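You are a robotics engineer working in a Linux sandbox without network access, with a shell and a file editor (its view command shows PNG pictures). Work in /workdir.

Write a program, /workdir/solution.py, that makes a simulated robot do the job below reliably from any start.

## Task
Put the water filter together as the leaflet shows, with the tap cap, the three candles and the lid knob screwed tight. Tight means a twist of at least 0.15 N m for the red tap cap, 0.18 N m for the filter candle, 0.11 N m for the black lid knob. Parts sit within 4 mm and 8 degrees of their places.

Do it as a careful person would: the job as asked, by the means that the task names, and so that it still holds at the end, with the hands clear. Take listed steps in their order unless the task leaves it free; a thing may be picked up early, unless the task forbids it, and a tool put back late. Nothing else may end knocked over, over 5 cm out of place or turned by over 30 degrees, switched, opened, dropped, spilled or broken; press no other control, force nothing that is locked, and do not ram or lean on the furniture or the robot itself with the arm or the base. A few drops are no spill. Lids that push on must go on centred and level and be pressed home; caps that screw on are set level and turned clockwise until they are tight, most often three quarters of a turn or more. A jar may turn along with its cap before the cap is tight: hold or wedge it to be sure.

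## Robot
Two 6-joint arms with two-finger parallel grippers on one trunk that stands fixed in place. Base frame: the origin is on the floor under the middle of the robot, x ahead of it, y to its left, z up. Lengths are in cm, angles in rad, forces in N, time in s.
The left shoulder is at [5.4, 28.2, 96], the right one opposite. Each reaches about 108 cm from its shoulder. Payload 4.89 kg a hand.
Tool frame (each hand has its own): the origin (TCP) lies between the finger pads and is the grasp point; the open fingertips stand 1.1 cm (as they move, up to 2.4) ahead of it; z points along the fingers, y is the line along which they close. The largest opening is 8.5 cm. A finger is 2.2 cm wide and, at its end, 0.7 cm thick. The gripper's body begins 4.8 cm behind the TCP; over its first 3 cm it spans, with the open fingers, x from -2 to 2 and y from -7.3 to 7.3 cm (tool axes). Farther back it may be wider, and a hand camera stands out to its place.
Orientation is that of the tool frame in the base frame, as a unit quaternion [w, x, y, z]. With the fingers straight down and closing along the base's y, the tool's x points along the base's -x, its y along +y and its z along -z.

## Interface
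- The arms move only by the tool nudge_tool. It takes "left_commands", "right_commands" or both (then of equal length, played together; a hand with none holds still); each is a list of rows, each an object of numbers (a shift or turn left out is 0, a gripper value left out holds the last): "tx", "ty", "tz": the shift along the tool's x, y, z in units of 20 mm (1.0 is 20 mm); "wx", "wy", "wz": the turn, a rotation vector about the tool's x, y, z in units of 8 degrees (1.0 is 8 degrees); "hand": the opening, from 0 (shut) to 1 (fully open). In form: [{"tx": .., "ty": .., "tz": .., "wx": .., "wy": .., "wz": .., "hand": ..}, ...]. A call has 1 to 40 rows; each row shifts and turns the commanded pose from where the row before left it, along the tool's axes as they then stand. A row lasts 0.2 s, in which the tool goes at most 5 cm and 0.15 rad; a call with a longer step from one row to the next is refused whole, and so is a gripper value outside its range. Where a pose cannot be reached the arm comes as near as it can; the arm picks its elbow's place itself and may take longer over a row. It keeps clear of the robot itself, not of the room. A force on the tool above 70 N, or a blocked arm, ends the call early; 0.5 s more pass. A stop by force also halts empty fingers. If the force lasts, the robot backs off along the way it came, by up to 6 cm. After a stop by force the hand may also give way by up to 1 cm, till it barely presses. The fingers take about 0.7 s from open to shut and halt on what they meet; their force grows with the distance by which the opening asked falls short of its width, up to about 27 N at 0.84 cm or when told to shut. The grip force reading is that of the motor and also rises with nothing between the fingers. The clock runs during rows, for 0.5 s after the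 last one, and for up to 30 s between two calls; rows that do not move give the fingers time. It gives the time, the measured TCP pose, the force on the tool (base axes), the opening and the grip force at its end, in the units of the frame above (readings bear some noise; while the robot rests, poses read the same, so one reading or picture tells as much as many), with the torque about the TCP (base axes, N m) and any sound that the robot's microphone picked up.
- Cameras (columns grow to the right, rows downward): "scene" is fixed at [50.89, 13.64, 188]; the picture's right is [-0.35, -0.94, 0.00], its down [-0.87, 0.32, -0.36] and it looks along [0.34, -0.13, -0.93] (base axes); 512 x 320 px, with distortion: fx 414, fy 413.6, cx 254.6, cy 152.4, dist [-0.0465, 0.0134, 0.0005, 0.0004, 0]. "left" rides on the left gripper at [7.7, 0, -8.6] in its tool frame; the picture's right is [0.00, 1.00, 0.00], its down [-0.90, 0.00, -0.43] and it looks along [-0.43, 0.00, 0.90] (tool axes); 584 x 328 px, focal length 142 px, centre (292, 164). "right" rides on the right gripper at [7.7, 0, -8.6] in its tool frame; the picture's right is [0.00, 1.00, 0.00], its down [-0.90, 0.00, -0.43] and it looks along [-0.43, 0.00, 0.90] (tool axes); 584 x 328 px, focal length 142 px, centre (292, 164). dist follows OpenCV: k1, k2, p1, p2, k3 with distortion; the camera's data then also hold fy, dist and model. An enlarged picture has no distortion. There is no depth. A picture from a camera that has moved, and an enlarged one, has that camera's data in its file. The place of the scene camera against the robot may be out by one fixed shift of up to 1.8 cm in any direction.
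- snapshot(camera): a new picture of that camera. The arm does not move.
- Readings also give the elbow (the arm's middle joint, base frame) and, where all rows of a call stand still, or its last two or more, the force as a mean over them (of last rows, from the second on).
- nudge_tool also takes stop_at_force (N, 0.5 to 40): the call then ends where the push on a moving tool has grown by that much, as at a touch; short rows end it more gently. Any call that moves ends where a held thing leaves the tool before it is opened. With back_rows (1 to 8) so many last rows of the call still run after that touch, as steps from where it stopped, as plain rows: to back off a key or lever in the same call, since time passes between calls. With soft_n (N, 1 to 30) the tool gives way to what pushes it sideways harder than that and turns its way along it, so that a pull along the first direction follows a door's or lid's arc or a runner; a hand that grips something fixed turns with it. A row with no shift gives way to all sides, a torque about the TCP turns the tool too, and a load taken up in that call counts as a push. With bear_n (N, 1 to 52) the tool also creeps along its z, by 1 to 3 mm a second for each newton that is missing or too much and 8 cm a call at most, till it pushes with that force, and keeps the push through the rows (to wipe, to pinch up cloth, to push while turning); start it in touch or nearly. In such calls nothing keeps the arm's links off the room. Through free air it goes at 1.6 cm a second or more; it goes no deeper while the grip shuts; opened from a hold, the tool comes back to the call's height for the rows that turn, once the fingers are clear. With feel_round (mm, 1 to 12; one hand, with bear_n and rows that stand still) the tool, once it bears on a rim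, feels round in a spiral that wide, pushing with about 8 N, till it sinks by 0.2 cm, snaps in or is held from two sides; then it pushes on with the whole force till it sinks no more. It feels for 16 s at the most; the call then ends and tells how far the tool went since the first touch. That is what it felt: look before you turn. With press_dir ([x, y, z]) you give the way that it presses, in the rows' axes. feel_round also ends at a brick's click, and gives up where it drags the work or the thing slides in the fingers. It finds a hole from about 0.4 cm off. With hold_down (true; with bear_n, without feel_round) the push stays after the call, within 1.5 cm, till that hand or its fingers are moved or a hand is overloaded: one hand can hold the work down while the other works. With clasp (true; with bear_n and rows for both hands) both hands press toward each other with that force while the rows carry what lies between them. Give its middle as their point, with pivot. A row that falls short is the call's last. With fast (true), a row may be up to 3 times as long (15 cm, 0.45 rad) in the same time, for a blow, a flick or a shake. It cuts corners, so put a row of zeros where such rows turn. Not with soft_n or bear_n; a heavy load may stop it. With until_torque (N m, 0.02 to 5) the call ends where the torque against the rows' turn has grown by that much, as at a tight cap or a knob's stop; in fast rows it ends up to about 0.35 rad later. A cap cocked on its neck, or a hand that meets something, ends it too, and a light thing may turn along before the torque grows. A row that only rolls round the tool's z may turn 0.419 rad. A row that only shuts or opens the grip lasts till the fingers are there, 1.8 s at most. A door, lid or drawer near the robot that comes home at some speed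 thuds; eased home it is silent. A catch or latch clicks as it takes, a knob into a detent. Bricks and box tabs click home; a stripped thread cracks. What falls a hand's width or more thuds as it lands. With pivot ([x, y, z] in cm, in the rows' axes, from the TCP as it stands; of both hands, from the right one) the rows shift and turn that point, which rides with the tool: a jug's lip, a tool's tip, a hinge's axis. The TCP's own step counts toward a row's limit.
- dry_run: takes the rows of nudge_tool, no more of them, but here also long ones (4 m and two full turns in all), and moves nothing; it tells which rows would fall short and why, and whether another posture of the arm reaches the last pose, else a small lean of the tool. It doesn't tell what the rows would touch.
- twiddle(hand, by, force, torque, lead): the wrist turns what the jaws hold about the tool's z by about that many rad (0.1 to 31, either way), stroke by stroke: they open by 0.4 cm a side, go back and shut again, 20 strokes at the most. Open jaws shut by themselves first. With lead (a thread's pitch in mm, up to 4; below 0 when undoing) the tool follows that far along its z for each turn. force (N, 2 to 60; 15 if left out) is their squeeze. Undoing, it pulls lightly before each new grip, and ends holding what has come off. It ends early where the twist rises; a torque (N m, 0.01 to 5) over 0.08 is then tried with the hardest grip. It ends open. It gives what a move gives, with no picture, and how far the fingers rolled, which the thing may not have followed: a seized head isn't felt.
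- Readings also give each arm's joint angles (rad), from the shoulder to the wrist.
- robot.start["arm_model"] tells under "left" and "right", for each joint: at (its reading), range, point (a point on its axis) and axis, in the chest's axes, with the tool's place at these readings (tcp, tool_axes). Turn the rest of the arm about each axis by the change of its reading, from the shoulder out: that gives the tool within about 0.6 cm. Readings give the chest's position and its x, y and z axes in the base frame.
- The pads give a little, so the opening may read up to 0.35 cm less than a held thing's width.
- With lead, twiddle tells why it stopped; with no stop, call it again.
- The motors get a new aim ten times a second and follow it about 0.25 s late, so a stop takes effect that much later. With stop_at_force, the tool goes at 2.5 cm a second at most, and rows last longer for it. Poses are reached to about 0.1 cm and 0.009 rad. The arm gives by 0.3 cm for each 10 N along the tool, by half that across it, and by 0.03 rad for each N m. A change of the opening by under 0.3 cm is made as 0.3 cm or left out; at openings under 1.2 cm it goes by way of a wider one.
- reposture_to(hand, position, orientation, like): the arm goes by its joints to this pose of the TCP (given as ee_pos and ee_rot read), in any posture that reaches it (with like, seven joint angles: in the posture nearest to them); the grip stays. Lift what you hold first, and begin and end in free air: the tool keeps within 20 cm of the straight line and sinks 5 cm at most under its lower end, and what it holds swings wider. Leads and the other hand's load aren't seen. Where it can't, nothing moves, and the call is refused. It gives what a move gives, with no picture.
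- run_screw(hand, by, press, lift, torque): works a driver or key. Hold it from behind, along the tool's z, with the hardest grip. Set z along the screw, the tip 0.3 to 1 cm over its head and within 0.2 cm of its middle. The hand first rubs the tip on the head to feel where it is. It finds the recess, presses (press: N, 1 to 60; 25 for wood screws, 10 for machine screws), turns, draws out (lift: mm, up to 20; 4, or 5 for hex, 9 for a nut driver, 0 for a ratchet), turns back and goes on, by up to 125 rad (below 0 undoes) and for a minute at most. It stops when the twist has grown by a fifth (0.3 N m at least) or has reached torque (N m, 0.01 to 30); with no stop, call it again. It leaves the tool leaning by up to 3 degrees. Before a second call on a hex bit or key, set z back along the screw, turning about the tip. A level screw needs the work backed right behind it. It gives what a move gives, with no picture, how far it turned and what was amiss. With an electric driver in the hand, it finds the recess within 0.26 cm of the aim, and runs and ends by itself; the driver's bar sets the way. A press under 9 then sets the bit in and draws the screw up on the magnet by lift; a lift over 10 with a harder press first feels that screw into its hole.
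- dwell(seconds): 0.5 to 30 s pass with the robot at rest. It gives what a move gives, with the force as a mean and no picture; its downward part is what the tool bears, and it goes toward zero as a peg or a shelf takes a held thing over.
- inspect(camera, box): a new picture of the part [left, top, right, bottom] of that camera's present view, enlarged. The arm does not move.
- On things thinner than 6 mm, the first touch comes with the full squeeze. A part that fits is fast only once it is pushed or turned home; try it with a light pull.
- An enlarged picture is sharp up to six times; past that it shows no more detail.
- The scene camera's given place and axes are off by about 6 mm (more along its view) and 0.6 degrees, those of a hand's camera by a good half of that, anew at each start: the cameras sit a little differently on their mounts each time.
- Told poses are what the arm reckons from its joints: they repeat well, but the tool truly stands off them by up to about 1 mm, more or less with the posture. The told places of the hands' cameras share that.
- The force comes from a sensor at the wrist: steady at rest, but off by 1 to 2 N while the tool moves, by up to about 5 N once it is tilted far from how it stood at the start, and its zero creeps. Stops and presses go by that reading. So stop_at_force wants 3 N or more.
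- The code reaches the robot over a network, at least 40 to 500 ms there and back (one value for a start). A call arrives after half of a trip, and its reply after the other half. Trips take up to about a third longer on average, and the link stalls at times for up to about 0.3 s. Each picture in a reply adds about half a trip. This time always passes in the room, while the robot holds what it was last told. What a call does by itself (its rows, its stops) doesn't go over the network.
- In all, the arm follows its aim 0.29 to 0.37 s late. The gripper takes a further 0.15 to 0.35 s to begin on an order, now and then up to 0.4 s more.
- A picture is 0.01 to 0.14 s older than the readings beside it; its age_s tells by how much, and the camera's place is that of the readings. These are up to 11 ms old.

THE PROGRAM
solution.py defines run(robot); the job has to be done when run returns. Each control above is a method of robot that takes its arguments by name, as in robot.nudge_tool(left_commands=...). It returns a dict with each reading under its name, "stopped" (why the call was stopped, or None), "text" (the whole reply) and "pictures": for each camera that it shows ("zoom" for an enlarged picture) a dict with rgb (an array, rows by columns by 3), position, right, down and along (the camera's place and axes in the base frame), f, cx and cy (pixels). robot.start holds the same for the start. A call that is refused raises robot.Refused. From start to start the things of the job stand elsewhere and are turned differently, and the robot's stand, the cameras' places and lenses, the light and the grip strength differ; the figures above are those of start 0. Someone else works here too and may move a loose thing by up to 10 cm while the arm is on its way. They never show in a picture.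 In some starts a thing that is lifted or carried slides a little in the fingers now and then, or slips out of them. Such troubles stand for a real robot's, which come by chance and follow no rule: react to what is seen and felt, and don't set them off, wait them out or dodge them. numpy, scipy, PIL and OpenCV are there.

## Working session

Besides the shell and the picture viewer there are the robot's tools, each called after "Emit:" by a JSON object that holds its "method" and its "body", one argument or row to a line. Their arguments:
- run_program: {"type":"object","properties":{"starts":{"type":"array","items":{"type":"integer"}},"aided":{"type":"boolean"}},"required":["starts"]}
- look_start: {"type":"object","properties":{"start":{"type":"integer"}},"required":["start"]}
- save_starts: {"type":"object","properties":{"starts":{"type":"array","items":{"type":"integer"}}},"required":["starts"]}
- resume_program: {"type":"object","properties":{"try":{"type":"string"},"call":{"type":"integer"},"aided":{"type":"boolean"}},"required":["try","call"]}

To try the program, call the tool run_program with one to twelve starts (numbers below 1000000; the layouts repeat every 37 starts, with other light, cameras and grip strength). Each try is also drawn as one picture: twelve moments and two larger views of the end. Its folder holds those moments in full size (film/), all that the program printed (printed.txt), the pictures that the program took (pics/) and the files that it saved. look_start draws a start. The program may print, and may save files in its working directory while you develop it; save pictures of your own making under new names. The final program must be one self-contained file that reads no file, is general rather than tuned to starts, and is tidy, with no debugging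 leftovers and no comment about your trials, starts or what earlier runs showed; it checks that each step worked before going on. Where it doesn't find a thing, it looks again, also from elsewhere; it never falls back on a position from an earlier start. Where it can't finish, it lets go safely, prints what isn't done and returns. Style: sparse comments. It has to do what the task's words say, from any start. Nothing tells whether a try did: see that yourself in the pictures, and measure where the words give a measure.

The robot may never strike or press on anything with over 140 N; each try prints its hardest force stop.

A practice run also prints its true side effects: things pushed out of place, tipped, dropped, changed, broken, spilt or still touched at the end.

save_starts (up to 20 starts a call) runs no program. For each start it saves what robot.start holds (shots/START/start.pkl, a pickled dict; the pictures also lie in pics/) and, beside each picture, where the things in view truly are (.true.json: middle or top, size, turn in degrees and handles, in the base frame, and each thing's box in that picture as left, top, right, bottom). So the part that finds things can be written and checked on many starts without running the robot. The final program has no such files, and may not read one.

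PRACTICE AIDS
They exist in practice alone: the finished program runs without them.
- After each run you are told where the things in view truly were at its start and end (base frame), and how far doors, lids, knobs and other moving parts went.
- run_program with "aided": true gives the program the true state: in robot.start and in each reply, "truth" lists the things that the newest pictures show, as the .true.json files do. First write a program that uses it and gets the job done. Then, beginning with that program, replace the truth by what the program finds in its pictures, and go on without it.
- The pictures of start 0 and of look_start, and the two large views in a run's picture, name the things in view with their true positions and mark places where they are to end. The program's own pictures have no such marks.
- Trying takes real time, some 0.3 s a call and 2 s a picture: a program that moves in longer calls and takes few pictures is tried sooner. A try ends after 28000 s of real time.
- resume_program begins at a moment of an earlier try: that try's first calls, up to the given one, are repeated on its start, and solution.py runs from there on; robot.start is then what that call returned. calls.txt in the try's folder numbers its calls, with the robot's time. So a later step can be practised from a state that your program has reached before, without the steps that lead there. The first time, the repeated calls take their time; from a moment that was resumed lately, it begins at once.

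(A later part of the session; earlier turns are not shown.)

```bash
cd /workdir && cat src/c_vision.py
```

```text
# ---------------------------------------------------------------- seeing

class View:
    """A picture, with the camera's corrected pose and the pose of the hand that carries it."""

    def __init__(self, picture, tool, opening, mount, table_colour=None):
        self.rgb = picture['rgb']
        self.size = np.array(self.rgb.shape[1::-1])
        self.f = picture['f']
        self.centre = np.array([picture['cx'], picture['cy']]) - .5
        self.tool, self.opening = tool, opening
        self.image = cv2.GaussianBlur(np.sqrt(self.rgb.astype(np.float32) + 6), (0, 0), 1)
        self.table_colour = table_colour
        self.masks = {}
        self.set_mount(mount)

    def set_mount(self, mount):
        self.eye, self.axes = self.tool[0] + self.tool[1] @ mount[0], self.tool[1] @ mount[1]

    def project(self, points):
        p = (points - self.eye) @ self.axes
        return self.centre + self.f * p[..., :2] / np.maximum(p[..., 2:], .01)

    def scale(self, point):
        """Pixels a cm at a point."""
        return self.f / max((point - self.eye) @ self.axes[:, 2], 1)

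    @staticmethod
    def sample(image, pixels):
        pixels = pixels.astype(np.float32)
        return cv2.remap(image, pixels[..., 0], pixels[..., 1], cv2.INTER_LINEAR)

    @cached_property
    def grain(self):
        """Edge direction (as a doubled angle), with a length near 1 on a clear edge."""
        gx, gy = (cv2.Sobel(self.image, cv2.CV_32F, *d, scale=1 / 8) for d in ((1, 0), (0, 1)))
        xx, yy, xy = (cv2.GaussianBlur((a * b).sum(2), (0, 0), .7) for a, b in ((gx, gx), (gy, gy), (gx, gy)))
        floor = 2 * np.median(xx + yy) + .08 ** 2
        return np.dstack([xx - yy, 2 * xy]) / (xx + yy + min(floor, .2 ** 2))[..., None]

    @cached_property
    def tones(self):
        """Redness, blueness and brightness as logarithms, all zero on the table."""
        r, g, b = 2 * np.log(self.image).transpose(2, 0, 1)
        tones = np.dstack([r - g, b - g, np.maximum(r, np.maximum(g, b))])
        return tones if self.table_colour is None else tones - np.float32(self.table_colour)

    def mask(self, colour):
        if colour not in self.masks:
            self.masks[colour] = COLOURS[colour](*self.tones.transpose(2, 0, 1)).astype(np.float32)
        return self.masks[colour]

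    def sees(self, points, others=()):
        """Which points lie in the picture and are hidden neither by the hand nor by the other bodies."""
        pixels = self.project(points)
        seen = ((pixels > 3) & (pixels < self.size - 4)).all(1)
        eye = (self.eye - self.tool[0]) @ self.tool[1]
        rays = (points - self.eye) @ self.tool[1] + 1e-9
        boxes = hand_boxes(self.opening)[:9, :, None] + np.array([-.08, .08])[:, None, None]
        t = (boxes - eye) / rays
        enter, leave = t.min(1).max(2), t.max(1).min(2)
        seen &= ~((enter < leave) & (leave > 0) & (enter < 1)).any(0)
        for other in others:
            if not other.shape.glass and seen.any():
                seen[seen] = ~other.shape.hides(other.local(points[seen]), other.local(self.eye))
        return seen


def above(value, level, width):
    return np.clip((value - level) / width + .5, 0, 1)


def within(value, low, high, width):
    return above(value, low, width) * above(-value, -high, width)


COLOURS = {
    'red': lambda r, b, v: above(r, .42, .15) * above(b, -.08, .1),
    'orange': lambda r, b, v: above(r, .36, .12) * above(-b, .1, .1),
    'yellow': lambda r, b, v: within(r, .12, .36, .08) * above(-b, .42, .15),
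    'blue': lambda r, b, v: above(b, .4, .15) * above(-r, .03, .1),
    'white': lambda r, b, v: within(b, .07, .4, .06) * within(r, -.03, .2, .06) * above(v, -.5, .3),
    'grey': lambda r, b, v: within(b, .1, .48, .08) * within(r, -.08, .2, .06),
    'black': lambda r, b, v: above(b, .05, .1) * above(-v, .45, .2) * within(r, -.15, .28, .1),
    'teal': lambda r, b, v: within(r, -.25, -.03, .04) * within(b, .03, .4, .06),
}


class Outline:
    """The edges and the coloured faces of a body that a view should show."""

    def __init__(self, view, body, others=(), pitch=6):
        shape, eye = body.shape, body.local(view.eye)
        step = pitch / view.scale(body.middle)
        points, tangents, weights, faces, colours = [], [], [], [], []

        def circle(radius, height, most):
            angles = np.linspace(0, 2 * np.pi, int(np.clip(2 * np.pi * radius / step, 12, most)), endpoint=False)
            return np.c_[radius * np.cos(angles), radius * np.sin(angles), 0 * angles + height]

        for i, (r, z) in enumerate(shape.profile):
            r0, z0 = shape.profile[max(i - 1, 0)]
            if shape.edges[i]:
                points.append(circle(r, z, 90))
                tangents.append(np.cross(UP, points[-1]) / r)
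                weights.append(np.full(len(points[-1]), shape.edges[i] * min(r * 2 * np.pi / step / len(points[-1]), 1.5)))
            if r == r0 and z - z0 > .45 and span(eye) > 1.1 * r:
                count = int(np.clip((z - z0) * span(eye) / np.linalg.norm(eye) / step, 1, 25))
                heights = z0 + (z - z0) * (np.arange(count) + .5) / count
                for sign in (-1, 1):
                    side = heading(bearing(eye) + sign * np.arccos(r / span(eye))) * (r + .004)
                    points.append(side + heights[:, None] * UP)
                    tangents.append(np.tile(UP, (count, 1)))
                    weights.append(np.ones(count))
            if shape.colours[i]:
                for mix in (.35, .65):
                    faces.append(circle(r0 + mix * (r - r0) + .01, z0 + mix * (z - z0) + .01, 16))
                    colours += [shape.colours[i]] * len(faces[-1])
        count = sum(map(len, points))
        both = np.vstack(points + faces)
        open_ = np.ones(len(both), bool) if shape.glass else ~shape.hides(both, eye)
        both = body.world(both)
        seen = open_ & view.sees(both, others)
        weights = np.concatenate(weights)
        self.view = view
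        self.share = weights[seen[:count]].sum() / max(weights[open_[:count]].sum(), 1e-9)
        self.points, self.weights = both[:count][seen[:count]], weights[seen[:count]]
        self.faces, self.colours = both[count:][seen[count:]], np.array(colours)[seen[count:]]
        self.pixels = view.project(self.points)
        along = view.project(self.points + .01 * np.vstack(tangents)[seen[:count]] @ body.rot.T) - self.pixels
        self.normals = along[:, ::-1] * [1, -1] / (np.linalg.norm(along, axis=1)[:, None] + 1e-12)

    def score(self, shifts=np.zeros((1, 3))):
        """For each shift of the body, how well edges and colours agree with the picture (0 to 1 each)."""
        view = self.view
        if len(self.points) < 8:
            return np.zeros(len(shifts)), np.zeros(len(shifts))
        nx, ny = self.normals.T
        grain = view.sample(view.grain, view.project(self.points + shifts[:, None]))
        edge = (grain * np.c_[nx * nx - ny * ny, 2 * nx * ny]).sum(2) @ self.weights / self.weights.sum()
        shares = [view.sample(view.mask(c), view.project(self.faces[self.colours == c] + shifts[:, None])).mean(1)
                  for c in set(self.colours) if (self.colours == c).sum() > 2]
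        return np.maximum(edge, 0), np.mean(shares, 0) if shares else np.full(len(shifts), .5)

    def match(self, reach):
        """For each point: how far off the nearest edge lies, how sure that is, and its pixels a cm of shift."""
        view, normals = self.view, self.normals
        steps = np.arange(-reach - 1, reach + 1.01, .5)
        line = self.pixels[:, None] + steps[:, None] * normals[:, None]
        tones = sum(view.sample(view.image, line + k * (normals[:, ::-1] * [1, -1])[:, None]) for k in (-1.5, 0, 1.5)) / 3
        slope = np.linalg.norm(tones[:, 2:] - tones[:, :-2], axis=2)
        before, here, after, steps = slope[:, :-2], slope[:, 1:-1], slope[:, 2:], steps[2:-2]
        merit = ((here >= before) & (here >= after)) * here / (here + .4) * np.exp(-.5 * (steps / (.6 * reach)) ** 2)
        best = np.arange(len(merit)), merit.argmax(1)
        a, b, c = before[best], here[best], after[best]
        offsets = steps[best[1]] + np.clip(.25 * (a - c) / np.minimum(a - 2 * b + c, -1e-6), -.5, .5)
        sure = (merit[best] > 0) * b * b / (b * b + .3 ** 2) * self.weights
        p = (self.points - view.eye) @ view.axes
        rates = np.c_[normals, -(normals * p[:, :2]).sum(1) / p[:, 2]] * view.f / p[:, 2:] @ view.axes.T
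        return offsets, sure, rates


def robust_step(jacobian, offsets, sure, prior, stiffness, width):
    """A least-squares step that gives little weight to stray edges and is drawn to the prior."""
    step = np.zeros(jacobian.shape[1])
    for _ in range(4):
        weights = sure / (1 + ((offsets - jacobian @ step) / width) ** 2) / 8
        weighted = jacobian.T * weights
        step = np.linalg.solve(weighted @ jacobian + np.diag(stiffness), weighted @ offsets + stiffness * prior)
    return step


FLAT = (3, 3, 1e-3, 1e-4, 1e-4, 1e-4)


def fit(views, body, others=(), slack=FLAT, axes=np.eye(3), reach=.3):
    """Moves the body onto its edges. slack: how far it may shift and turn, along and about the given axes."""
    moved, stiffness = np.zeros(6), 1 / np.array(slack, float) ** 2
    for share in (1, .7, .45, .3, .15, 0):
        rows = []
        for view in views:
            outline = Outline(view, body, others)
            if len(outline.points) >= 8:
                pixels = max(3, share * reach * view.scale(body.middle))
                offsets, sure, rates = outline.match(pixels)
                rows.append((np.c_[rates @ axes, np.cross(outline.points - body.middle, rates) @ axes], offsets, sure,
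                             np.full(len(sure), pixels / 3)))
        if not rows:
            break
        jacobian, offsets, sure, width = (np.concatenate(part) for part in zip(*rows))
        step = robust_step(jacobian, offsets, sure, -moved, stiffness, width)
        moved += step
        middle = body.middle + axes @ step[:3]
        body.rot = turn(axes @ step[3:]) @ body.rot
        body.pos += middle - body.middle
    return body


def merit(edge, colour, weight=.75):
    return edge * (1 - weight + weight * colour)


def quality(view, body, others=(), weight=.75):
    """How well the picture bears the body out, and how much of it is in sight. weight is that of the colours."""
    outline = Outline(view, body, others)
    return float(merit(*outline.score(), weight)[0]), outline.share


def slide(view, body, radius, others=(), plane=np.eye(3)[:2]):
    """Shifts the body to where it agrees best with the picture, within a radius."""
    step = max(2 / view.scale(body.middle), radius / 20)
    grid = np.arange(-np.ceil(radius / step), np.ceil(radius / step) + .1) * step
    shifts = np.stack(np.meshgrid(grid, grid), -1).reshape(-1, 2) @ plane
    body.pos += shifts[merit(*Outline(view, body, others, 8).score(shifts), .3).argmax()]
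    return body


def refine(view, body, radius, others=(), plane=np.eye(3)[:2], **options):
    """The body as the picture has it: close to where it was, unless it fits clearly better farther off."""
    guesses = [fit([view], start, others, **options) for start in (body.copy(), slide(view, body.copy(), radius, others, plane))]
    (near, near_share), (far, far_share) = (quality(view, guess, others, .3) for guess in guesses)
    return (guesses[1], far, far_share) if far > near + .03 else (guesses[0], near, near_share)


def search(view, kind, height, area, count=4):
    """The best upright bodies of a kind in an area (x0, x1, y0, y1), as (quality, body), best first."""
    step, side = .3, 24
    xs, ys = (np.arange(low, high + side * step, step) for low, high in (area[:2], area[2:]))
    grid = (np.arange(side) - side // 2) * step
    shifts = np.stack(np.meshgrid(grid, grid, [0], indexing='ij'), -1).reshape(-1, 3)
    scores = np.zeros((len(xs), len(ys)))
    for i in range(0, len(xs) - side, side):
        for j in range(0, len(ys) - side, side):
            outline = Outline(view, Body(kind, (xs[i + side // 2], ys[j + side // 2], height)), pitch=8)
            if outline.share > .25:
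                scores[i:i + side, j:j + side] = merit(*outline.score(shifts)).reshape(side, side)
    peaks = np.argwhere((scores == maximum_filter(scores, 9)) & (scores > .05))
    found = []
    for i, j in sorted(peaks, key=lambda p: -scores[tuple(p)])[:count]:
        body = fit([view], slide(view, Body(kind, (xs[i], ys[j], height)), .6))
        value, share = quality(view, body)
        found.append((value * min(1, share / .6), body))
    return sorted(found, key=lambda f: -f[0])


def calibrate(views, body, others, mount):
    """The camera's mount, and the body's place, that make all views of the body agree."""
    moved, stiffness = np.zeros(9), 1 / np.array([.4] * 3 + [.008] * 3 + [3, 3, .3]) ** 2
    for reach in (None, .4, .3, .2, .12, .08, 0, 0):
        rows = []
        for view in views:
            view.set_mount(mount)
            seen = body if reach is not None else fit([view], slide(view, body.copy(), 3, others), others, (3, 3, 1) + FLAT[3:])
            outline = Outline(view, seen, others)
            if len(outline.points) >= 8:
                pixels = max(3, (reach or 0) * view.scale(body.middle))
                offsets, sure, rates = outline.match(pixels)
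                axes = view.tool[1]
                rows.append((np.c_[-rates @ axes, -np.cross(outline.points - view.eye, rates) @ axes, rates],
                             offsets + rates @ (seen.pos - body.pos), sure, np.full(len(sure), pixels / 3 if seen is body else 20)))
        jacobian, offsets, sure, width = (np.concatenate(part) for part in zip(*rows))
        step = robust_step(jacobian, offsets, sure, -moved, stiffness, width)
        moved += step
        mount = mount[0] + step[:3], turn(step[3:6]) @ mount[1]
        body.pos += step[6:]
    for view in views:
        view.set_mount(mount)
    return mount
```

```bash
cd /workdir && cat src/d_arm.py
```

```text
# ---------------------------------------------------------------- moving

CAMERA = np.array([7.7, 0, -8.63]), turn([0, -.4445, 0]) @ turn([0, 0, np.pi / 2])
FULL_OPENING = 8.5
ROW = 'tx', 'ty', 'tz', 'wx', 'wy', 'wz', 'hand'


def tool_axes(yaw, tilt):
    """Fingers down, leaning by tilt toward the direction yaw; they close across that direction."""
    return turn(yaw * UP) @ turn([0, -tilt, 0]) @ np.diag([-1., 1, -1])


def yaw_of(rot):
    return np.arctan2(-rot[0, 1], rot[1, 1])


def blend(a, b, shares):
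    """Poses between two others; the hand never turns by way of facing backward."""
    yaws = yaw_of(a[1]), yaw_of(b[1])
    rests = turn(-yaws[0] * UP) @ a[1], turn(-yaws[1] * UP) @ b[1]
    lean = turn_of(rests[1] @ rests[0].T)
    return [(a[0] + s * (b[0] - a[0]), turn((yaws[0] + s * (yaws[1] - yaws[0])) * UP) @ turn(s * lean) @ rests[0])
            for s in shares]


def raised(pose, height):
    return pose[0] + height * UP, pose[1]


def turned(pose, centre, angle):
    """The pose swung round an upright axis."""
    rot = turn(angle * UP)
    return centre + rot @ (pose[0] - centre), rot @ pose[1]


def pose_gap(a, b):
    return np.linalg.norm(a[0] - b[0]) + 10 * np.linalg.norm(turn_of(a[1].T @ b[1]))


def hand_points(opening):
    """Points over the gripper's surface, closer together on the fingers."""
    points = []
    for i, (low, high) in enumerate(hand_boxes(opening)):
        pitch = .6 if i in (0, 1, 4, 5) else 1.6 if i != 10 else 4
        grid = np.stack(np.meshgrid(*(np.linspace(a, b, int((b - a) / pitch) + 2) for a, b in zip(low, high))), -1)
        grid = grid.reshape(-1, 3)
        points.append(grid[((grid == low) | (grid == high)).any(1)])
    return np.vstack(points)


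class Arm:
    def __init__(self, robot, side):
        self.robot, self.side = robot, side
        self.reply = robot.start
        self.aim = self.reading()
        self.offset = np.zeros(3)
        self.asked = FULL_OPENING
        self.mount = CAMERA
        self.table_colour = None
        self.shift = np.zeros(3)
        self.load = None
        self.found = {}
        picture = robot.start['pictures'][side]
        self.lens = picture['f'], np.array([picture['cx'], picture['cy']]), np.array(picture['rgb'].shape[1::-1])
        model = robot.start['arm_model'][side]
        points, across, tcp = np.array(model['point']), np.array(model['axis'][1]), np.array(model['tcp'])
        self.shoulder = points[0] + robot.start['chest position']
        self.inset = (tcp - points[0]) @ across
        self.wrist = (tcp - points[5]) @ model['tool_axes'][2], np.linalg.norm(np.cross(tcp - points[5], model['tool_axes'][2]))
        self.length = sum(np.linalg.norm(np.cross(points[b] - points[a], across)) for a, b in ((1, 3), (3, 4)))

    def told(self, name):
        return np.array(self.reply[f'{self.side}_{name}'], float)

    def reading(self):
        return self.told('ee_pos'), Rotation.from_quat(np.roll(self.told('ee_rot'), -1)).as_matrix()

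    @property
    def pose(self):
        pos, rot = self.reading()
        return pos + self.offset, rot

    @property
    def commanded(self):
        return self.aim[0] + self.offset, self.aim[1]

    @property
    def opening(self):
        return float(self.told('opening'))

    def facing(self, point):
        """The direction in which the arm stretches to reach a point."""
        way = point - self.shoulder
        return bearing(way) - np.arcsin(self.inset / span(way))

    def spare_reach(self, pose):
        """How much farther the elbow could stretch at this pose."""
        pos, rot = pose
        wrist = pos - self.wrist[0] * rot[:, 2]
        across = heading(self.facing(wrist) + np.pi / 2)
        link = np.cross(rot[:, 2], across)
        joint = wrist - self.wrist[1] * link / np.linalg.norm(link) - self.inset * across
        return self.length - np.linalg.norm(joint - self.shoulder)

    def send(self, rows, **options):
        self.reply = self.robot.nudge_tool(**{f'{self.side}_commands': rows}, **options)
        return self.reply['stopped']

    def follow(self, poses, opening=None, trust=0., **options):
        """Runs through the poses, one a row, and returns why it stopped early, if it did.

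        trust is how far the commanded pose is then taken to be the measured one.
        """
        if opening is not None:
            self.asked = opening
        for first in range(0, len(poses), 40):
            path, rows = [self.aim], []
            for target, axes in poses[first:first + 40]:
                pos, rot = path[-1]
                # rows count in hundredths of a cm and of a degree; what is left over goes into the next row
                shift = np.round((target - self.offset - pos) @ rot, 2)
                twist = np.round(turn_of(rot.T @ axes) / DEG, 2)
                rows.append(dict(zip(ROW, map(float, np.r_[shift / 2, twist / 8, self.asked / FULL_OPENING]))))
                path.append((pos + rot @ shift, rot @ turn(twist * DEG)))
            stopped = self.send(rows, **options)
            here = self.reading()
            if stopped and 'as far along' in stopped:
                passed = [pose for a, b in zip(path, path[1:]) for pose in blend(a, b, np.linspace(0, 1, 11))]
                self.aim = min(passed, key=lambda pose: pose_gap(pose, here))
            elif stopped or trust and pose_gap(path[-1], here) > .4:
                self.aim = here
            else:
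                self.aim = blend(path[-1], here, [trust])[0]
            if stopped:
                return stopped
        return None

    def move(self, *poses, opening=None, step=3., **options):
        """Goes through the poses, easing in and out; step is the most cm a row."""
        path = [self.commanded, *poses]
        rows = [max(np.linalg.norm(b[0] - a[0]) / step, 1e-6,
                    (abs(yaw_of(b[1]) - yaw_of(a[1])) + abs(b[1][2, 0] - a[1][2, 0]) * 1.5 + abs(b[1][2, 1] - a[1][2, 1])) / .13)
                for a, b in zip(path, path[1:])]
        ends = np.r_[0, np.cumsum(rows)]
        count = int(np.ceil(ends[-1])) + (0 if 'stop_at_force' in options else 3)
        pace = np.ones(count) if 'stop_at_force' in options else np.minimum(np.minimum(
            np.arange(1, count + 1) / 2, np.arange(count, 0, -1) / 4), 1)
        marks = np.cumsum(pace) / pace.sum() * ends[-1]
        legs = np.clip(np.searchsorted(ends, marks - 1e-9) - 1, 0, len(rows) - 1)
        return self.follow([blend(path[i], path[i + 1], [(m - ends[i]) / rows[i]])[0] for i, m in zip(legs, marks)],
                           opening, **options)

    def creep(self, pose, force=4, trust=0.):
        """Goes slowly to a pose. Returns whether it met something on the way."""
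        stopped = self.move(pose, step=.4, stop_at_force=force, trust=trust)
        if stopped and 'as much as was asked' not in stopped:
            raise Trouble(stopped)
        return bool(stopped)

    def bear(self, force, seconds, **options):
        """Presses straight down with a force, and eases off again."""
        down = [float(c) for c in -self.aim[1][2]]
        self.follow([self.commanded] * int(seconds * 5), bear_n=force, press_dir=down, trust=1, **options)
        self.creep(raised(self.commanded, -1), 3)

    def grip(self, opening):
        self.asked = opening
        self.send([{'hand': opening / FULL_OPENING}])
        return self.opening

    def rest(self, seconds=1):
        """The mean force on the tool while it stands still."""
        self.reply = self.robot.dwell(seconds=seconds)
        return self.told('mean force')

    def picture(self, box):
        shot = self.robot.inspect(camera=self.side, box=[int(b) for b in box])['pictures']['zoom']
        rot = Rotation.from_matrix(np.c_[shot['right'], shot['down'], shot['along']] @ CAMERA[1].T).as_matrix()
        pos = np.array(shot['position']) - rot @ CAMERA[0]
        self.offset = np.clip(pos - self.reading()[0], -.25, .25) + self.shift
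        return View(shot, (pos + self.shift, rot), self.opening, self.mount, self.table_colour)

    def look(self, *bodies, margin=1.):
        """An enlarged picture that holds these bodies."""
        f, centre, size = self.lens
        pos, rot = self.pose
        points = np.vstack([b.world(heading(a) * (b.shape.radius + margin) + z * UP)[None] for b in bodies
                            for a in np.arange(12) * np.pi / 6 for z in (-margin / 2, b.shape.height + margin / 2)])
        points = ((points - pos) @ rot - self.mount[0]) @ self.mount[1]
        pixels = np.clip(centre + f * points[:, :2] / np.maximum(points[:, 2:], .5), 0, size)
        low, high = pixels.min(0), pixels.max(0)
        half = size / 2 * np.clip(((high - low) / size).max(), 1 / 6, 1)
        middle = np.clip((low + high) / 2, half, size - half)
        return self.picture(np.r_[middle - half, middle + half])

    def hold(self, body, pose=None):
        pos, rot = pose or self.pose
        self.load = Body(body.kind, (body.pos - pos) @ rot, rot.T @ body.rot)

    def held(self, pose=None):
        """The held part as it stands with the hand at a pose."""
        pos, rot = pose or self.pose
        return Body(self.load.kind, pos + rot @ self.load.pos, rot @ self.load.rot)

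    def pose_for(self, place, near):
        """The pose, much like near, in which the held part stands upright with its foot at place."""
        rot = swing(near @ self.load.rot[:, 2], UP) @ near
        return place - rot @ self.load.pos, rot
```

```bash
cd /workdir && cat src/e_job.py
```

```text
# ---------------------------------------------------------------- the job

class Grip:
    """How a part is held: the width, the radius at which that lies, and how low the fingertips come."""

    def __init__(self, width, tips, gap=1.8, radius=0., floor=None, shut=0.):
        self.width, self.tips, self.gap, self.radius, self.floor, self.shut = width, tips, gap, radius, floor, shut

    def pose(self, foot, yaw, tilt, side=0):
        rot = tool_axes(yaw, tilt)
        back = .5 * min(1, tilt / (25 * DEG))
        height = self.tips if self.floor is None else max(self.tips, self.floor + (1.1 - back) * np.sin(tilt))
        point = foot + height * UP + side * self.radius * rot[:, 1]
        return point - rot @ [back, 0, finger_tip(self.width)], rot


class Seat:
    """Where a part goes: how high over the foot of its base.

    Above that place it first meets the base at entry, and the hand brings it down to short. It is then screwed
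    in if there is a torque.
    """

    def __init__(self, side, base, height, entry, short=0., torque=0., press=4.):
        self.side, self.base, self.height, self.entry, self.short = side, base, height, entry, short
        self.torque, self.press = torque, press


GRIPS = {
    'pin': Grip(1.2, 2.1),
    'cap': Grip(3.1, 1.0),
    'cartridge': Grip(4.5, 4.4),
    'plate': Grip(.5, 1.5, gap=1.2, radius=6.84, floor=1.45),
    'washer': Grip(3.0, -.05, gap=1.4, shut=2.4),
    'candle': Grip(3.6, 4.2),
    'ring': Grip(.73, .4, radius=7.53, floor=.3),
    'upper tank': Grip(.3, 7.3, radius=7.35),
    'sieve': Grip(1.6, .5, floor=.48),
    'lid': Grip(2.6, 1.7, floor=1.7),
    'knob': Grip(3.2, .5, floor=.3),
}
SEATS = {
    'pin': Seat('right', 'tap', .5, 2.4, short=.6),
    'cap': Seat('right', 'tap', 1.38, 2.5, short=.78, torque=.28),
    'cartridge': Seat('right', 'tank', 3.4, 1.1, short=.7),
    'plate': Seat('left', 'tank', 11.7, .8),
    'washer': Seat('left', 'stud', 0, 2, short=1.2),
    'candle': Seat('right', 'stud', .5, 1.5, short=.8, torque=.32),
    'ring': Seat('left', 'plate', 1.3, 1.8, short=1.45),
    'upper tank': Seat('right', 'plate', 2.18, .92),
    'sieve': Seat('right', 'upper tank', 8.6, 1.4),
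    'lid': Seat('left', 'sieve', 1.08, .7),
    'knob': Seat('right', 'lid', 2.8, 1.4, short=.5, torque=.22, press=12),
}
STEPS = [kind for kind in SEATS for _ in range(3 if SEATS[kind].base == 'stud' else 1)]
SEARCH_ORDER = ('tank', 'plate', 'sieve', 'ring', 'upper tank', 'lid', 'cartridge', 'cap', 'pin', 'candle', 'knob', 'washer')
LEAST_QUALITY = {'tank': .42, 'plate': .7, 'sieve': .5, 'ring': .5, 'upper tank': .3, 'lid': .45, 'cartridge': .5, 'cap': .4,
                 'pin': .3, 'candle': .38, 'knob': .42, 'washer': .42}
CARRIERS = {'stud': 'plate', 'tap': 'tank'}
RACK_HEIGHT = 1.3
TAP_RADIUS, TAP_FOOT = 11.92, 4.1
STUD_RADIUS, PLATE_FLOOR = 4.0, 1.3
STROKE, THREAD_TURNS = 90 * DEG, 4
SOFTNESS = .055
SURE = .38
QUICK = 99


class Job:
    def __init__(self, robot):
        self.robot = robot
        self.left, self.right = Arm(robot, 'left'), Arm(robot, 'right')
        self.active = None
        self.loose, self.built = [], []
        self.rack = 0.
        self.origin = None
        self.done = self.failures = 0

    # ---- the room

    def bodies(self, *without):
        return [b for b in self.built + self.loose if b not in without]

    def part(self, kind):
        return min((b for b in self.loose if b.kind == kind), key=lambda b: b.pos[0])

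    def fixed(self, *kinds):
        return [b for b in self.built if b.kind in kinds]

    @staticmethod
    def crowding(points, bodies):
        """A cost that grows as the points, or the room straight above them, come near the bodies."""
        cost = 0.
        for body in bodies:
            near = (span(points - body.pos) < body.shape.radius + 1.5) & (points[:, 2] < body.top + 1.5)
            if near.any():
                room = body.distance(points[near]).min()
                cost += 3 * max(0, 1.2 - room) + 30 * max(0, .3 - room)
        return cost

    def lift(self, points, pose, margin):
        """How far the hand has to rise from a pose for its points to stand clear over everything."""
        points = points @ pose[1].T + pose[0]
        floor = np.full(len(points), TABLE)
        for body in self.bodies():
            over = span(points - body.middle) < body.shape.radius + margin
            floor[over] = np.maximum(floor[over], body.top)
        return max(0, (floor + margin - points[:, 2]).max())

    def travel(self, arm, goal, opening=None, margin=1.5):
        """Takes the hand and its load to a pose, by the lowest way that passes over everything."""
        self.use(arm)
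        start = arm.pose
        points = np.vstack([hand_points(arm.opening), hand_points(opening or arm.opening)])[::2]
        if arm.load:
            rims = [heading(a) * r + z * UP for a in np.arange(24) * np.pi / 12 for z in (0, arm.load.shape.height)
                    for r in (arm.load.shape.radius, arm.load.shape.radius / 2)]
            points = np.vstack([points, arm.load.world(np.array(rims))])
        count = int(span(goal[0] - start[0]) / 1.5 + abs(yaw_of(goal[1]) - yaw_of(start[1])) / .12) + 3
        poses = blend(start, goal, np.linspace(0, 1, count))
        lifts = np.array([self.lift(points, pose, margin) for pose in poses])
        for i in range(count):
            for j in range(i + 2, count):
                lifts[i:j + 1] = np.maximum(lifts[i:j + 1], np.linspace(lifts[i], lifts[j], j + 1 - i))
        path = [raised(pose, lift) for pose, lift in zip(poses, lifts)]
        step = 2.2 if arm.load else 3.5
        stopped = lifts[0] > .5 and arm.move(path[0], step=step)
        stopped = stopped or arm.move(*path[1:], opening=opening, step=step, trust=.25)
        if stopped:
            raise Trouble(stopped)
        if lifts[-1] > .05 and arm.creep(goal, 6):
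            raise Trouble('the hand met something on its way down')

    def use(self, arm):
        """Gives one arm the room: the other draws back."""
        other, self.active = self.active, arm
        if other is not None and other is not arm:
            self.park(other)
            self.active = arm

    def park(self, arm):
        self.active = arm
        self.travel(arm, (np.array([52, .85 * arm.shoulder[1], TABLE + 34]), tool_axes(0, 0)))

    # ---- finding

    def missing(self):
        have = [b.kind for b in self.bodies()]
        return [kind for kind in SEARCH_ORDER for _ in range(max(STEPS.count(kind), 1) - have.count(kind))]

    def survey(self, arm, x, y, yaw=0.):
        """Looks down from high up and adds the missing parts that show."""
        self.travel(arm, (np.array([x, y, TABLE + 38]), tool_axes(yaw, 12 * DEG)), opening=0.)
        if arm.table_colour is None:
            view = arm.picture([142, 0, 442, 168])
            spots = np.stack(np.meshgrid(np.arange(-8, 20), np.arange(-25, 15) * np.sign(y), 0), -1).reshape(-1, 3)
            spots = spots + [x, y, TABLE]
            arm.table_colour = np.median(view.sample(view.tones, view.project(spots[view.sees(spots)])[None])[0], 0)
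        views = arm.picture([142, 0, 442, 168]), arm.picture([188, 75, 396, 192])
        area = (x - 22, x + 44, y - 38, y + 34)
        for kind in dict.fromkeys(self.missing()):
            height = TABLE + RACK_HEIGHT * (kind == 'washer')
            found = [(value, body, view) for view in views for value, body in search(view, kind, height, area, 6)]
            for value, body, view in sorted(found, key=lambda f: -f[0]):
                others = self.bodies()
                apart = all(span(body.pos - b.pos) > body.shape.radius + b.shape.radius - 1 for b in others if b.kind != 'tap')
                if kind in self.missing() and value > LEAST_QUALITY[kind] and apart and quality(view, body, others)[1] > .4:
                    self.note('found', kind, body.pos, value)
                    self.loose.append(body)
                    arm.found[body] = view

    def find_all(self, first=None):
        stands = [(72, -24, 0), (74, 24, 0), (82, -40, .5), (84, 38, -.3), (78, -8, -.5), (78, 8, .5)]
        if first is self.left:
            stands[:2] = stands[1::-1]
        for x, y, yaw in stands:
            if self.missing():
                self.survey(self.left if y > 0 else self.right, x, y, yaw)
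        if self.missing():
            raise Trouble('cannot find: ' + ', '.join(self.missing()))

    def viewpoint(self, arm, body, distance, swivel=0., tilt=10 * DEG):
        """A pose from which the camera has the body in the free part of its picture."""
        points = hand_points(FULL_OPENING)
        screens = self.bodies(body) if body in self.loose else []
        for share in (1, .8, .6, .3, 0):
            for lean in [tilt, *np.arange(0, 46, 5) * DEG]:
                rot = tool_axes(arm.facing(body.pos) + share * swivel, lean)
                pose = body.middle - distance * rot @ [-np.sin(.2), 0, np.cos(.2)] - rot @ CAMERA[0], rot
                pose = raised(pose, max(body.top + 6 - pose[0][2], self.lift(points, pose, 3)))
                eye = pose[0] + rot @ CAMERA[0]
                if arm.spare_reach(pose) > 1.5 and not any(
                        b.shape.hides(b.local(body.middle[None]), b.local(eye))[0] for b in screens if not b.shape.glass):
                    return pose
        return pose

    def calibrate(self, arm, kind):
        """Finds how the camera really sits, from views of one part with the hand turned and tilted."""
        for _ in range(3):
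            body, views = self.part(kind), []
            for distance, swivel, tilt in ((24, -1.1, 10), (21, 0, 35), (24, 1.1, 10), (21, 0, 0)):
                self.travel(arm, self.viewpoint(arm, body, distance, swivel, tilt * DEG), opening=FULL_OPENING)
                views.append(arm.look(body, margin=2))
            guess = body.copy()
            mount = calibrate(views, guess, self.bodies(body), CAMERA)
            values = [quality(view, guess, self.bodies(body), .3)[0] for view in views]
            self.note('calibrate', kind, mount[0] - CAMERA[0], guess.pos, np.array(values))
            if min(values) > .6:
                arm.mount, arm.shift = mount, (TABLE - guess.pos[2]) * UP
                arm.offset, body.pos = arm.offset + arm.shift, guess.pos + arm.shift
                return
            self.loose.remove(body)
            self.find_all(arm)
        raise Trouble(f'cannot calibrate the {arm.side} camera')

    def measure(self, arm, body, radius=1., slack=FLAT, least_share=.2, held=False):
        """Fits the body to a new picture. Returns whether it is there, or None if too little of it is in sight."""
        view = arm.look(body, margin=radius + .6)
        others = self.bodies(body) + ([arm.held(view.tool)] if arm.load and not held else [])
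        guess, value, share = refine(view, body, radius, others, slack=slack)
        self.note('measure', view, guess, others, value, share, guess.pos - body.pos)
        if share < least_share:
            return None
        if value > SURE * (.8 if body.shape.glass else 1):
            body.pos, body.rot = guess.pos, guess.rot
            return True
        return False

    def track(self, arm, base, radius, **options):
        """Measures a part of the filter; what is built on it and under it follows."""
        before = base.pos.copy()
        seen = self.measure(arm, base, radius, **options)
        if base.kind == 'stud':
            centre = self.fixed('plate')[0].pos
            for body in self.fixed('stud', 'washer', 'candle'):
                if body is not base:
                    body.pos = centre + turn((bearing(base.pos - centre) - bearing(before - centre)) * UP) @ (body.pos - centre)
        else:
            for body in self.built:
                if body is not base:
                    body.pos = body.pos + base.pos - before
        return seen

    def look_at(self, arm, base):
        """Takes a close look at the part of the filter on which the next one goes."""
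        whole = self.fixed('plate')[0] if base.kind == 'stud' else base
        for swivel in (0, .7, -.7):
            distance = {'tap': 17, 'tank': 27, 'upper tank': 25}.get(whole.kind, 21)
            self.travel(arm, self.viewpoint(arm, whole, distance, swivel), opening=FULL_OPENING)
            if self.track(arm, whole, 1.2) and (base is whole or self.track(arm, base, .8) is not False):
                return
        raise Trouble(f'the {base.kind} is not where it was')

    def find_tap(self, arm):
        tank = self.fixed('tank')[0]
        self.travel(arm, self.viewpoint(arm, tank, 30), opening=FULL_OPENING)
        view = arm.look(tank, margin=6)
        fit([view], slide(view, tank, 1.5))
        taps = [Body('tap', tank.pos + TAP_RADIUS * heading(a) + TAP_FOOT * UP) for a in np.arange(100, 260, 1.5) * DEG]
        self.built.append(max(taps, key=lambda tap: quality(view, tap, [tank])[0]))

    @staticmethod
    def find_studs(arm, plate):
        def studs(angle):
            return [Body('stud', plate.pos + STUD_RADIUS * heading(angle + k * 120 * DEG) + PLATE_FLOOR * UP) for k in range(3)]

        view = arm.look(plate)
        return max(map(studs, np.arange(0, 120, 1.5) * DEG), key=lambda three: sum(quality(view, s, [plate])[0] for s in three))

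    def note(self, *args):
        pass

    # ---- taking

    def plan(self, arm, body, place, rise, yaw_change=None, stroke=0.):
        """The hand's turn and tilt for taking the body and for setting it down at place: (yaw, yaw there, tilt, side)."""
        grip = GRIPS[body.kind]
        others = self.bodies(body)
        opened, shut = hand_points(grip.width + grip.gap), hand_points(grip.width + .9)
        turns = np.arange(-120, 121, 10) * DEG

        def cost(foot, yaw, tilt, side, points, lift):
            pose = grip.pose(foot, yaw, tilt, side)
            spare = min(arm.spare_reach(pose), arm.spare_reach(raised(pose, lift)))
            if spare < .7:
                return np.inf
            world = points @ pose[1].T + pose[0]
            beyond = (world[:, 0] - .3 * (world[:, 2] - TABLE)).max() - max(100, foot[0] + body.shape.radius + 2)
            low = world[points[:, 2] < -4, 2].min() - TABLE
            return (self.crowding(world, others) + .3 * max(0, 3 - spare) + max(0, beyond) + 3 * max(0, 2.5 - low)
                    + .3 * (yaw - arm.facing(foot)) ** 2)

        best = (np.inf,)
        for tilt in np.arange(0, 51, 5) * DEG:
            if 3 * tilt > best[0]:
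                break
            for side in (-1, 1) if grip.radius else (0,):
                yaws = arm.facing(body.pos) + turns if body.kind != 'washer' else [self.rack]
                takes = [cost(body.pos, yaw, tilt, side, opened, 4) for yaw in yaws]
                if yaw_change is not None:
                    for take, yaw in zip(takes, yaws):
                        best = min(best, (take + cost(place, yaw + yaw_change, tilt, side, shut, rise) + 3 * tilt,
                                          yaw, yaw + yaw_change, tilt, side))
                    continue
                there = arm.facing(place) + turns
                puts = np.array([cost(place, yaw, tilt, side, shut, 0) for yaw in there])
                over = np.array([arm.spare_reach(raised(grip.pose(place, yaw, tilt, side), rise)) < .7 for yaw in there])
                n = int(round(stroke / (10 * DEG)))
                puts = [puts[k - n:k + 1].mean() + puts[k - n:k + 1].max() if k >= n and not over[k] else np.inf
                        for k in range(len(puts))]
                best = min(best, (min(takes) + min(puts) / 2 + 3 * tilt, yaws[np.argmin(takes)], there[np.argmin(puts)], tilt, side))
        if not np.isfinite(best[0]):
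            raise Trouble(f'cannot reach the {body.kind}')
        self.note('plan', body.kind, best[0], np.round(np.array(best[1:4]) / DEG), best[4])
        return best[1:]

    def check_around(self, arm, body, around):
        """Makes sure that the parts round a body still stand where they did."""
        if not around:
            return
        view = arm.look(body, margin=12)
        for other in around:
            _, value, share = refine(view, other, .6, self.bodies(other))
            self.note('around', other.kind, value, share)
            if share > .7 and value < .25:
                self.loose.remove(other)
                raise Trouble(f'the {other.kind} is not where it was')

    def take(self, arm, body, yaw, tilt, side):
        grip = GRIPS[body.kind]
        around = [b for b in self.loose if span(b.pos - body.pos) < 14 + b.shape.radius + body.shape.radius and b is not body]
        rise = body.shape.height - grip.tips + 2.5
        high = max([rise] + [b.top + 1.5 - body.pos[2] - grip.tips for b in around])
        self.travel(arm, raised(grip.pose(body.pos, yaw, tilt, side), high), opening=grip.width + grip.gap)
        if not self.failures:
            self.check_around(arm, body, around)
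        if not self.measure(arm, body, 1.):
            self.loose.remove(body)
            raise Trouble(f'the {body.kind} is not where it was')
        pose = grip.pose(body.pos, yaw, tilt, side)
        if high > rise + .5 and arm.creep(raised(pose, rise), 5):
            raise Trouble('the hand met something on its way down')
        arm.move(raised(pose, rise - 1), trust=.5)
        if arm.creep(pose) or not self.measure(arm, body, .4):
            self.loose.remove(body)
            raise Trouble(f'the fingers do not stand round the {body.kind}')
        self.loose.remove(body)
        width = arm.grip(grip.shut)
        self.note('width', width, arm.told('finger_force'))
        if not -.45 < width - grip.width < .25:
            raise Trouble(f'the fingers did not close on the {body.kind}')
        arm.hold(body)
        arm.load.pos[1] = -side * grip.radius
        self.origin = body.pos.copy(), pose[1]
        arm.move(raised(pose, 1.5), step=.6)
        self.check_load(arm)

    def check_load(self, arm):
        """Measures how the part sits in the fingers."""
        kind = arm.load.kind
        if arm.opening < max(GRIPS[kind].width - .5, .12):
            raise Trouble(f'the {kind} has slipped out of the fingers')
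        view = arm.look(arm.held(), margin=1.2)
        before, axes = arm.held(view.tool), view.tool[1]
        others = self.bodies()
        big = before.shape.radius > 5
        squash = axes @ np.diag([1, arm.opening / 3.2 if kind == 'washer' else 1, 1]) @ axes.T
        body, value, share = refine(view, Body(kind, before.pos, squash @ before.rot), .8, others, axes.T[[0, 2]],
                                    slack=(.4, .3 if big else .03, .4, .1 if big else .01, .1, 1e-4), axes=axes,
                                    reach=.6 if big else .2)
        self.note('load', view, body, others, value, share, (body.pos - before.pos) @ axes)
        if value < SURE * (.8 if body.shape.glass else 1):
            raise Trouble(f'the {kind} has slid in the fingers')
        body.rot = swing(before.rot[:, 2], unit(body.rot[:, 2])) @ before.rot
        sight = unit(before.middle - view.eye)
        if not big and np.linalg.norm(np.cross(body.pos - before.pos, sight)) < .12:
            body.pos -= sight * ((body.pos - before.pos) @ sight)
        arm.hold(body, view.tool)

    # ---- placing

    def lower(self, arm, base, seat, near):
        """Brings the held part over its base and lets it down into its seat."""
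        def pose(height):
            return arm.pose_for(base.pos + (seat.height + height) * UP, near)

        hover = seat.entry + (3 if arm.load.kind == 'candle' else 2)
        around = [b.top - base.pos[2] - seat.height + 1.5 for b in self.fixed('candle') if arm.load.shape.radius > 5]
        self.travel(arm, pose(max([hover] + around)))
        for attempt in range(3):
            self.check_load(arm)
            if arm.creep(pose(hover), 5):
                continue
            if all(self.track(arm, b, .5, least_share=.35) is False for b in [base] + self.fixed(CARRIERS.get(base.kind))):
                raise Trouble(f'the {base.kind} is not where it was')
            if not (arm.creep(pose(seat.entry + 1), trust=1) or arm.creep(pose(seat.entry + .3), trust=1)):
                self.note('over', arm.held().pos - base.pos - seat.height * UP)
                for force in (4,) if arm.load.kind == 'washer' else (4, 9, 0):
                    if force:
                        arm.creep(pose(seat.short - .5), force)
                    else:
                        arm.bear(8, 1, feel_round=4)
                    self.note('down', force, arm.held().pos - base.pos - seat.height * UP)
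                    if arm.held().pos[2] < base.pos[2] + seat.height + seat.short + .25:
                        return
            arm.move(raised(arm.commanded, hover), step=1)
        raise Trouble(f'the {arm.load.kind} does not go into its seat')

    def screw(self, arm, seat):
        """Turns the held part clockwise, stroke by stroke, until it is tight. Ends with open fingers."""
        start, centre = arm.commanded, arm.held(arm.commanded).pos
        width, done, slow, drift = arm.opening, 0., False, np.zeros(3)

        def pose(angle, force=0.):
            sunk = seat.short * min(1, (done + angle) / (2 * np.pi * THREAD_TURNS))
            pos, rot = turned(start, centre, -angle)
            return pos + drift - (sunk + force * SOFTNESS) * UP, rot

        for count in range(8 * THREAD_TURNS):
            force = seat.press * (1.5 if slow or count > 5 * THREAD_TURNS else 1)
            step = 2 if slow else 8.15 if done < 2 * np.pi * THREAD_TURNS - 1.2 * STROKE else 5
            angles = np.arange(0, STROKE + 1e-6, step * DEG)[:37]
            stopped = arm.follow([arm.commanded, pose(0, force / 2)] + [pose(a, force) for a in angles], 0.,
                                 until_torque=seat.torque)
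            angle = yaw_of(start[1]) - yaw_of(arm.pose[1])
            self.note('stroke', count, angle / DEG, arm.told('contact_force'), bool(stopped), self.robot.t)
            if stopped and 'torque' not in stopped:
                raise Trouble(stopped)
            if arm.opening < width - .4:
                raise Trouble(f'the fingers have lost the {arm.load.kind}')
            if stopped and slow and angle < 25 * DEG or count >= QUICK:
                arm.grip(width + .9)
                return
            back = np.linspace(angle, 0, int(max(angle, 0) / (8.4 * DEG)) + 2)
            arm.follow([arm.commanded] + [pose(a) for a in back[1:]], width + .9)
            done, slow = done + angle, bool(stopped)
            if count % 3 == 1:
                body = Body(arm.load.kind, arm.held().pos)
                if self.measure(arm, body, .3, (1, 1, .3, 1e-4, 1e-4, 1e-4), held=True):
                    drift += (body.pos - arm.held().pos) * [1, 1, 0]
                    arm.follow([pose(0)])
        raise Trouble(f'the {arm.load.kind} does not get tight')

    def press(self, arm, point, force, opening=0.):
        """Presses straight down on a point with the fingertips."""
        rot = arm.commanded[1]
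        pose = point - rot[:, 2] * finger_tip(opening), rot
        self.travel(arm, raised(pose, 2), opening=opening)
        if arm.creep(raised(pose, -1)):
            arm.bear(force, 3)
        arm.move(raised(pose, 4), step=1.5, trust=1)

    def seated(self, arm, body, place):
        """Measures a part that has been let go, and tells whether it sits in its place."""
        lean = .1 if body.shape.radius > 2 else 1e-4
        seen = self.measure(arm, body, .3, (.2, .2, 1, lean, lean, 1e-4))
        self.note('seated', body.kind, seen, body.pos - place, body.lean / DEG)
        return seen and abs(body.pos[2] - place[2]) < .25 and span(body.pos - place) < .8 and body.lean < 4 * DEG

    # ---- the steps

    def base_for(self, kind):
        bases = self.fixed(SEATS[kind].base)
        free = [b for b in bases if all(span(b.pos - other.pos) > 2 for other in self.fixed(kind))]
        return max(free, key=lambda b: b.pos[0])

    def fit_part(self, kind):
        seat, base = SEATS[kind], self.base_for(kind)
        arm, body = getattr(self, seat.side), self.part(kind)
        self.look_at(arm, base)
        yaw_change = None
        if kind == 'plate':
            self.travel(arm, self.viewpoint(arm, body, 20))
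            self.measure(arm, body)
            away = base.pos - self.fixed('tap')[0].pos
            yaw_change = wrap(bearing(away) - bearing(self.find_studs(arm, body)[0].pos - body.pos), 120 * DEG)
        rise = 8.5 if kind in ('ring', 'upper tank') else 11 if kind == 'cartridge' else seat.entry + 3
        yaw, there, tilt, side = self.plan(arm, body, base.pos + (seat.height + (0 if seat.torque else seat.short + .4)) * UP, rise, yaw_change,
                                           STROKE if seat.torque else 0)
        self.take(arm, body, yaw, tilt, side)
        self.lower(arm, base, seat, tool_axes(there, tilt))
        if seat.torque:
            self.screw(arm, seat)
        else:
            arm.grip(arm.opening + .9)
        body, arm.load = arm.held(), None
        place = base.pos + seat.height * UP
        if seat.torque and QUICK < 99:
            place = place + seat.short * (1 - (QUICK + 1) / 16) * UP
        body.pos[2] = place[2]
        arm.move(raised(arm.commanded, 4), step=1.5, trust=1)
        if kind == 'cartridge':
            for force in (20, 35, 50):
                self.press(arm, body.pos + (body.shape.height + .3) * UP, force)
                if self.seated(arm, body, place):
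                    break
        if not self.seated(arm, body, place):
            raise Trouble(f'the {kind} does not sit in its place')
        self.built.append(Body(kind, np.r_[body.pos[:2], place[2]]))
        if kind == 'plate':
            self.look_at(arm, self.built[-1])
            self.built += self.find_studs(arm, self.built[-1])

    def recover(self, arm):
        """Puts back what the hand still holds, draws it clear and looks for whatever is missing."""
        if arm.load and arm.opening > max(GRIPS[arm.load.kind].width - .5, .12) and arm.told('finger_force') > 3:
            foot, rot = self.origin
            self.travel(arm, arm.pose_for(foot + 3 * UP, rot))
            arm.creep(arm.pose_for(foot - 1.5 * UP, rot))
        if arm.told('finger_force') > 3:
            arm.grip(min(arm.opening + 1.2, FULL_OPENING))
        arm.load = None
        arm.move(raised(arm.commanded, 5), step=1.5, trust=1)

    def prepare(self):
        self.park(self.left)
        self.find_all()
        self.calibrate(self.left, 'plate')
        self.calibrate(self.right, 'sieve')
        for arm in (self.right, self.left):
            for body in self.loose:
                if body in arm.found:
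                    arm.found[body].set_mount(arm.mount)
                    fit([arm.found[body]], slide(arm.found[body], body, 1.2))
                    self.note('again', body.kind, body.pos)
            arm.found = {}
        self.built.append(self.part('tank'))
        self.loose.remove(self.built[0])
        washers = sorted((b.pos for b in self.loose if b.kind == 'washer'), key=lambda p: p[0])
        self.rack = bearing(washers[-1] - washers[0])
        self.find_tap(self.right)

    def assemble(self):
        while self.done < len(STEPS):
            self.note('step', STEPS[self.done])
            try:
                self.find_all(self.active)
                self.fit_part(STEPS[self.done])
                self.done, self.failures = self.done + 1, 0
            except Trouble as trouble:
                print(f'{STEPS[self.done]}: {trouble}')
                self.recover(self.active)
                self.failures += 1
                if self.failures > 2:
                    raise


def run(robot):
    job = Job(robot)
    try:
        job.prepare()
        job.assemble()
        print('The filter is put together.')
    except Trouble as trouble:
        print(f'Stopped: {trouble}. Not done: {", ".join(STEPS[job.done:])}.')
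    job.park(job.active)
```

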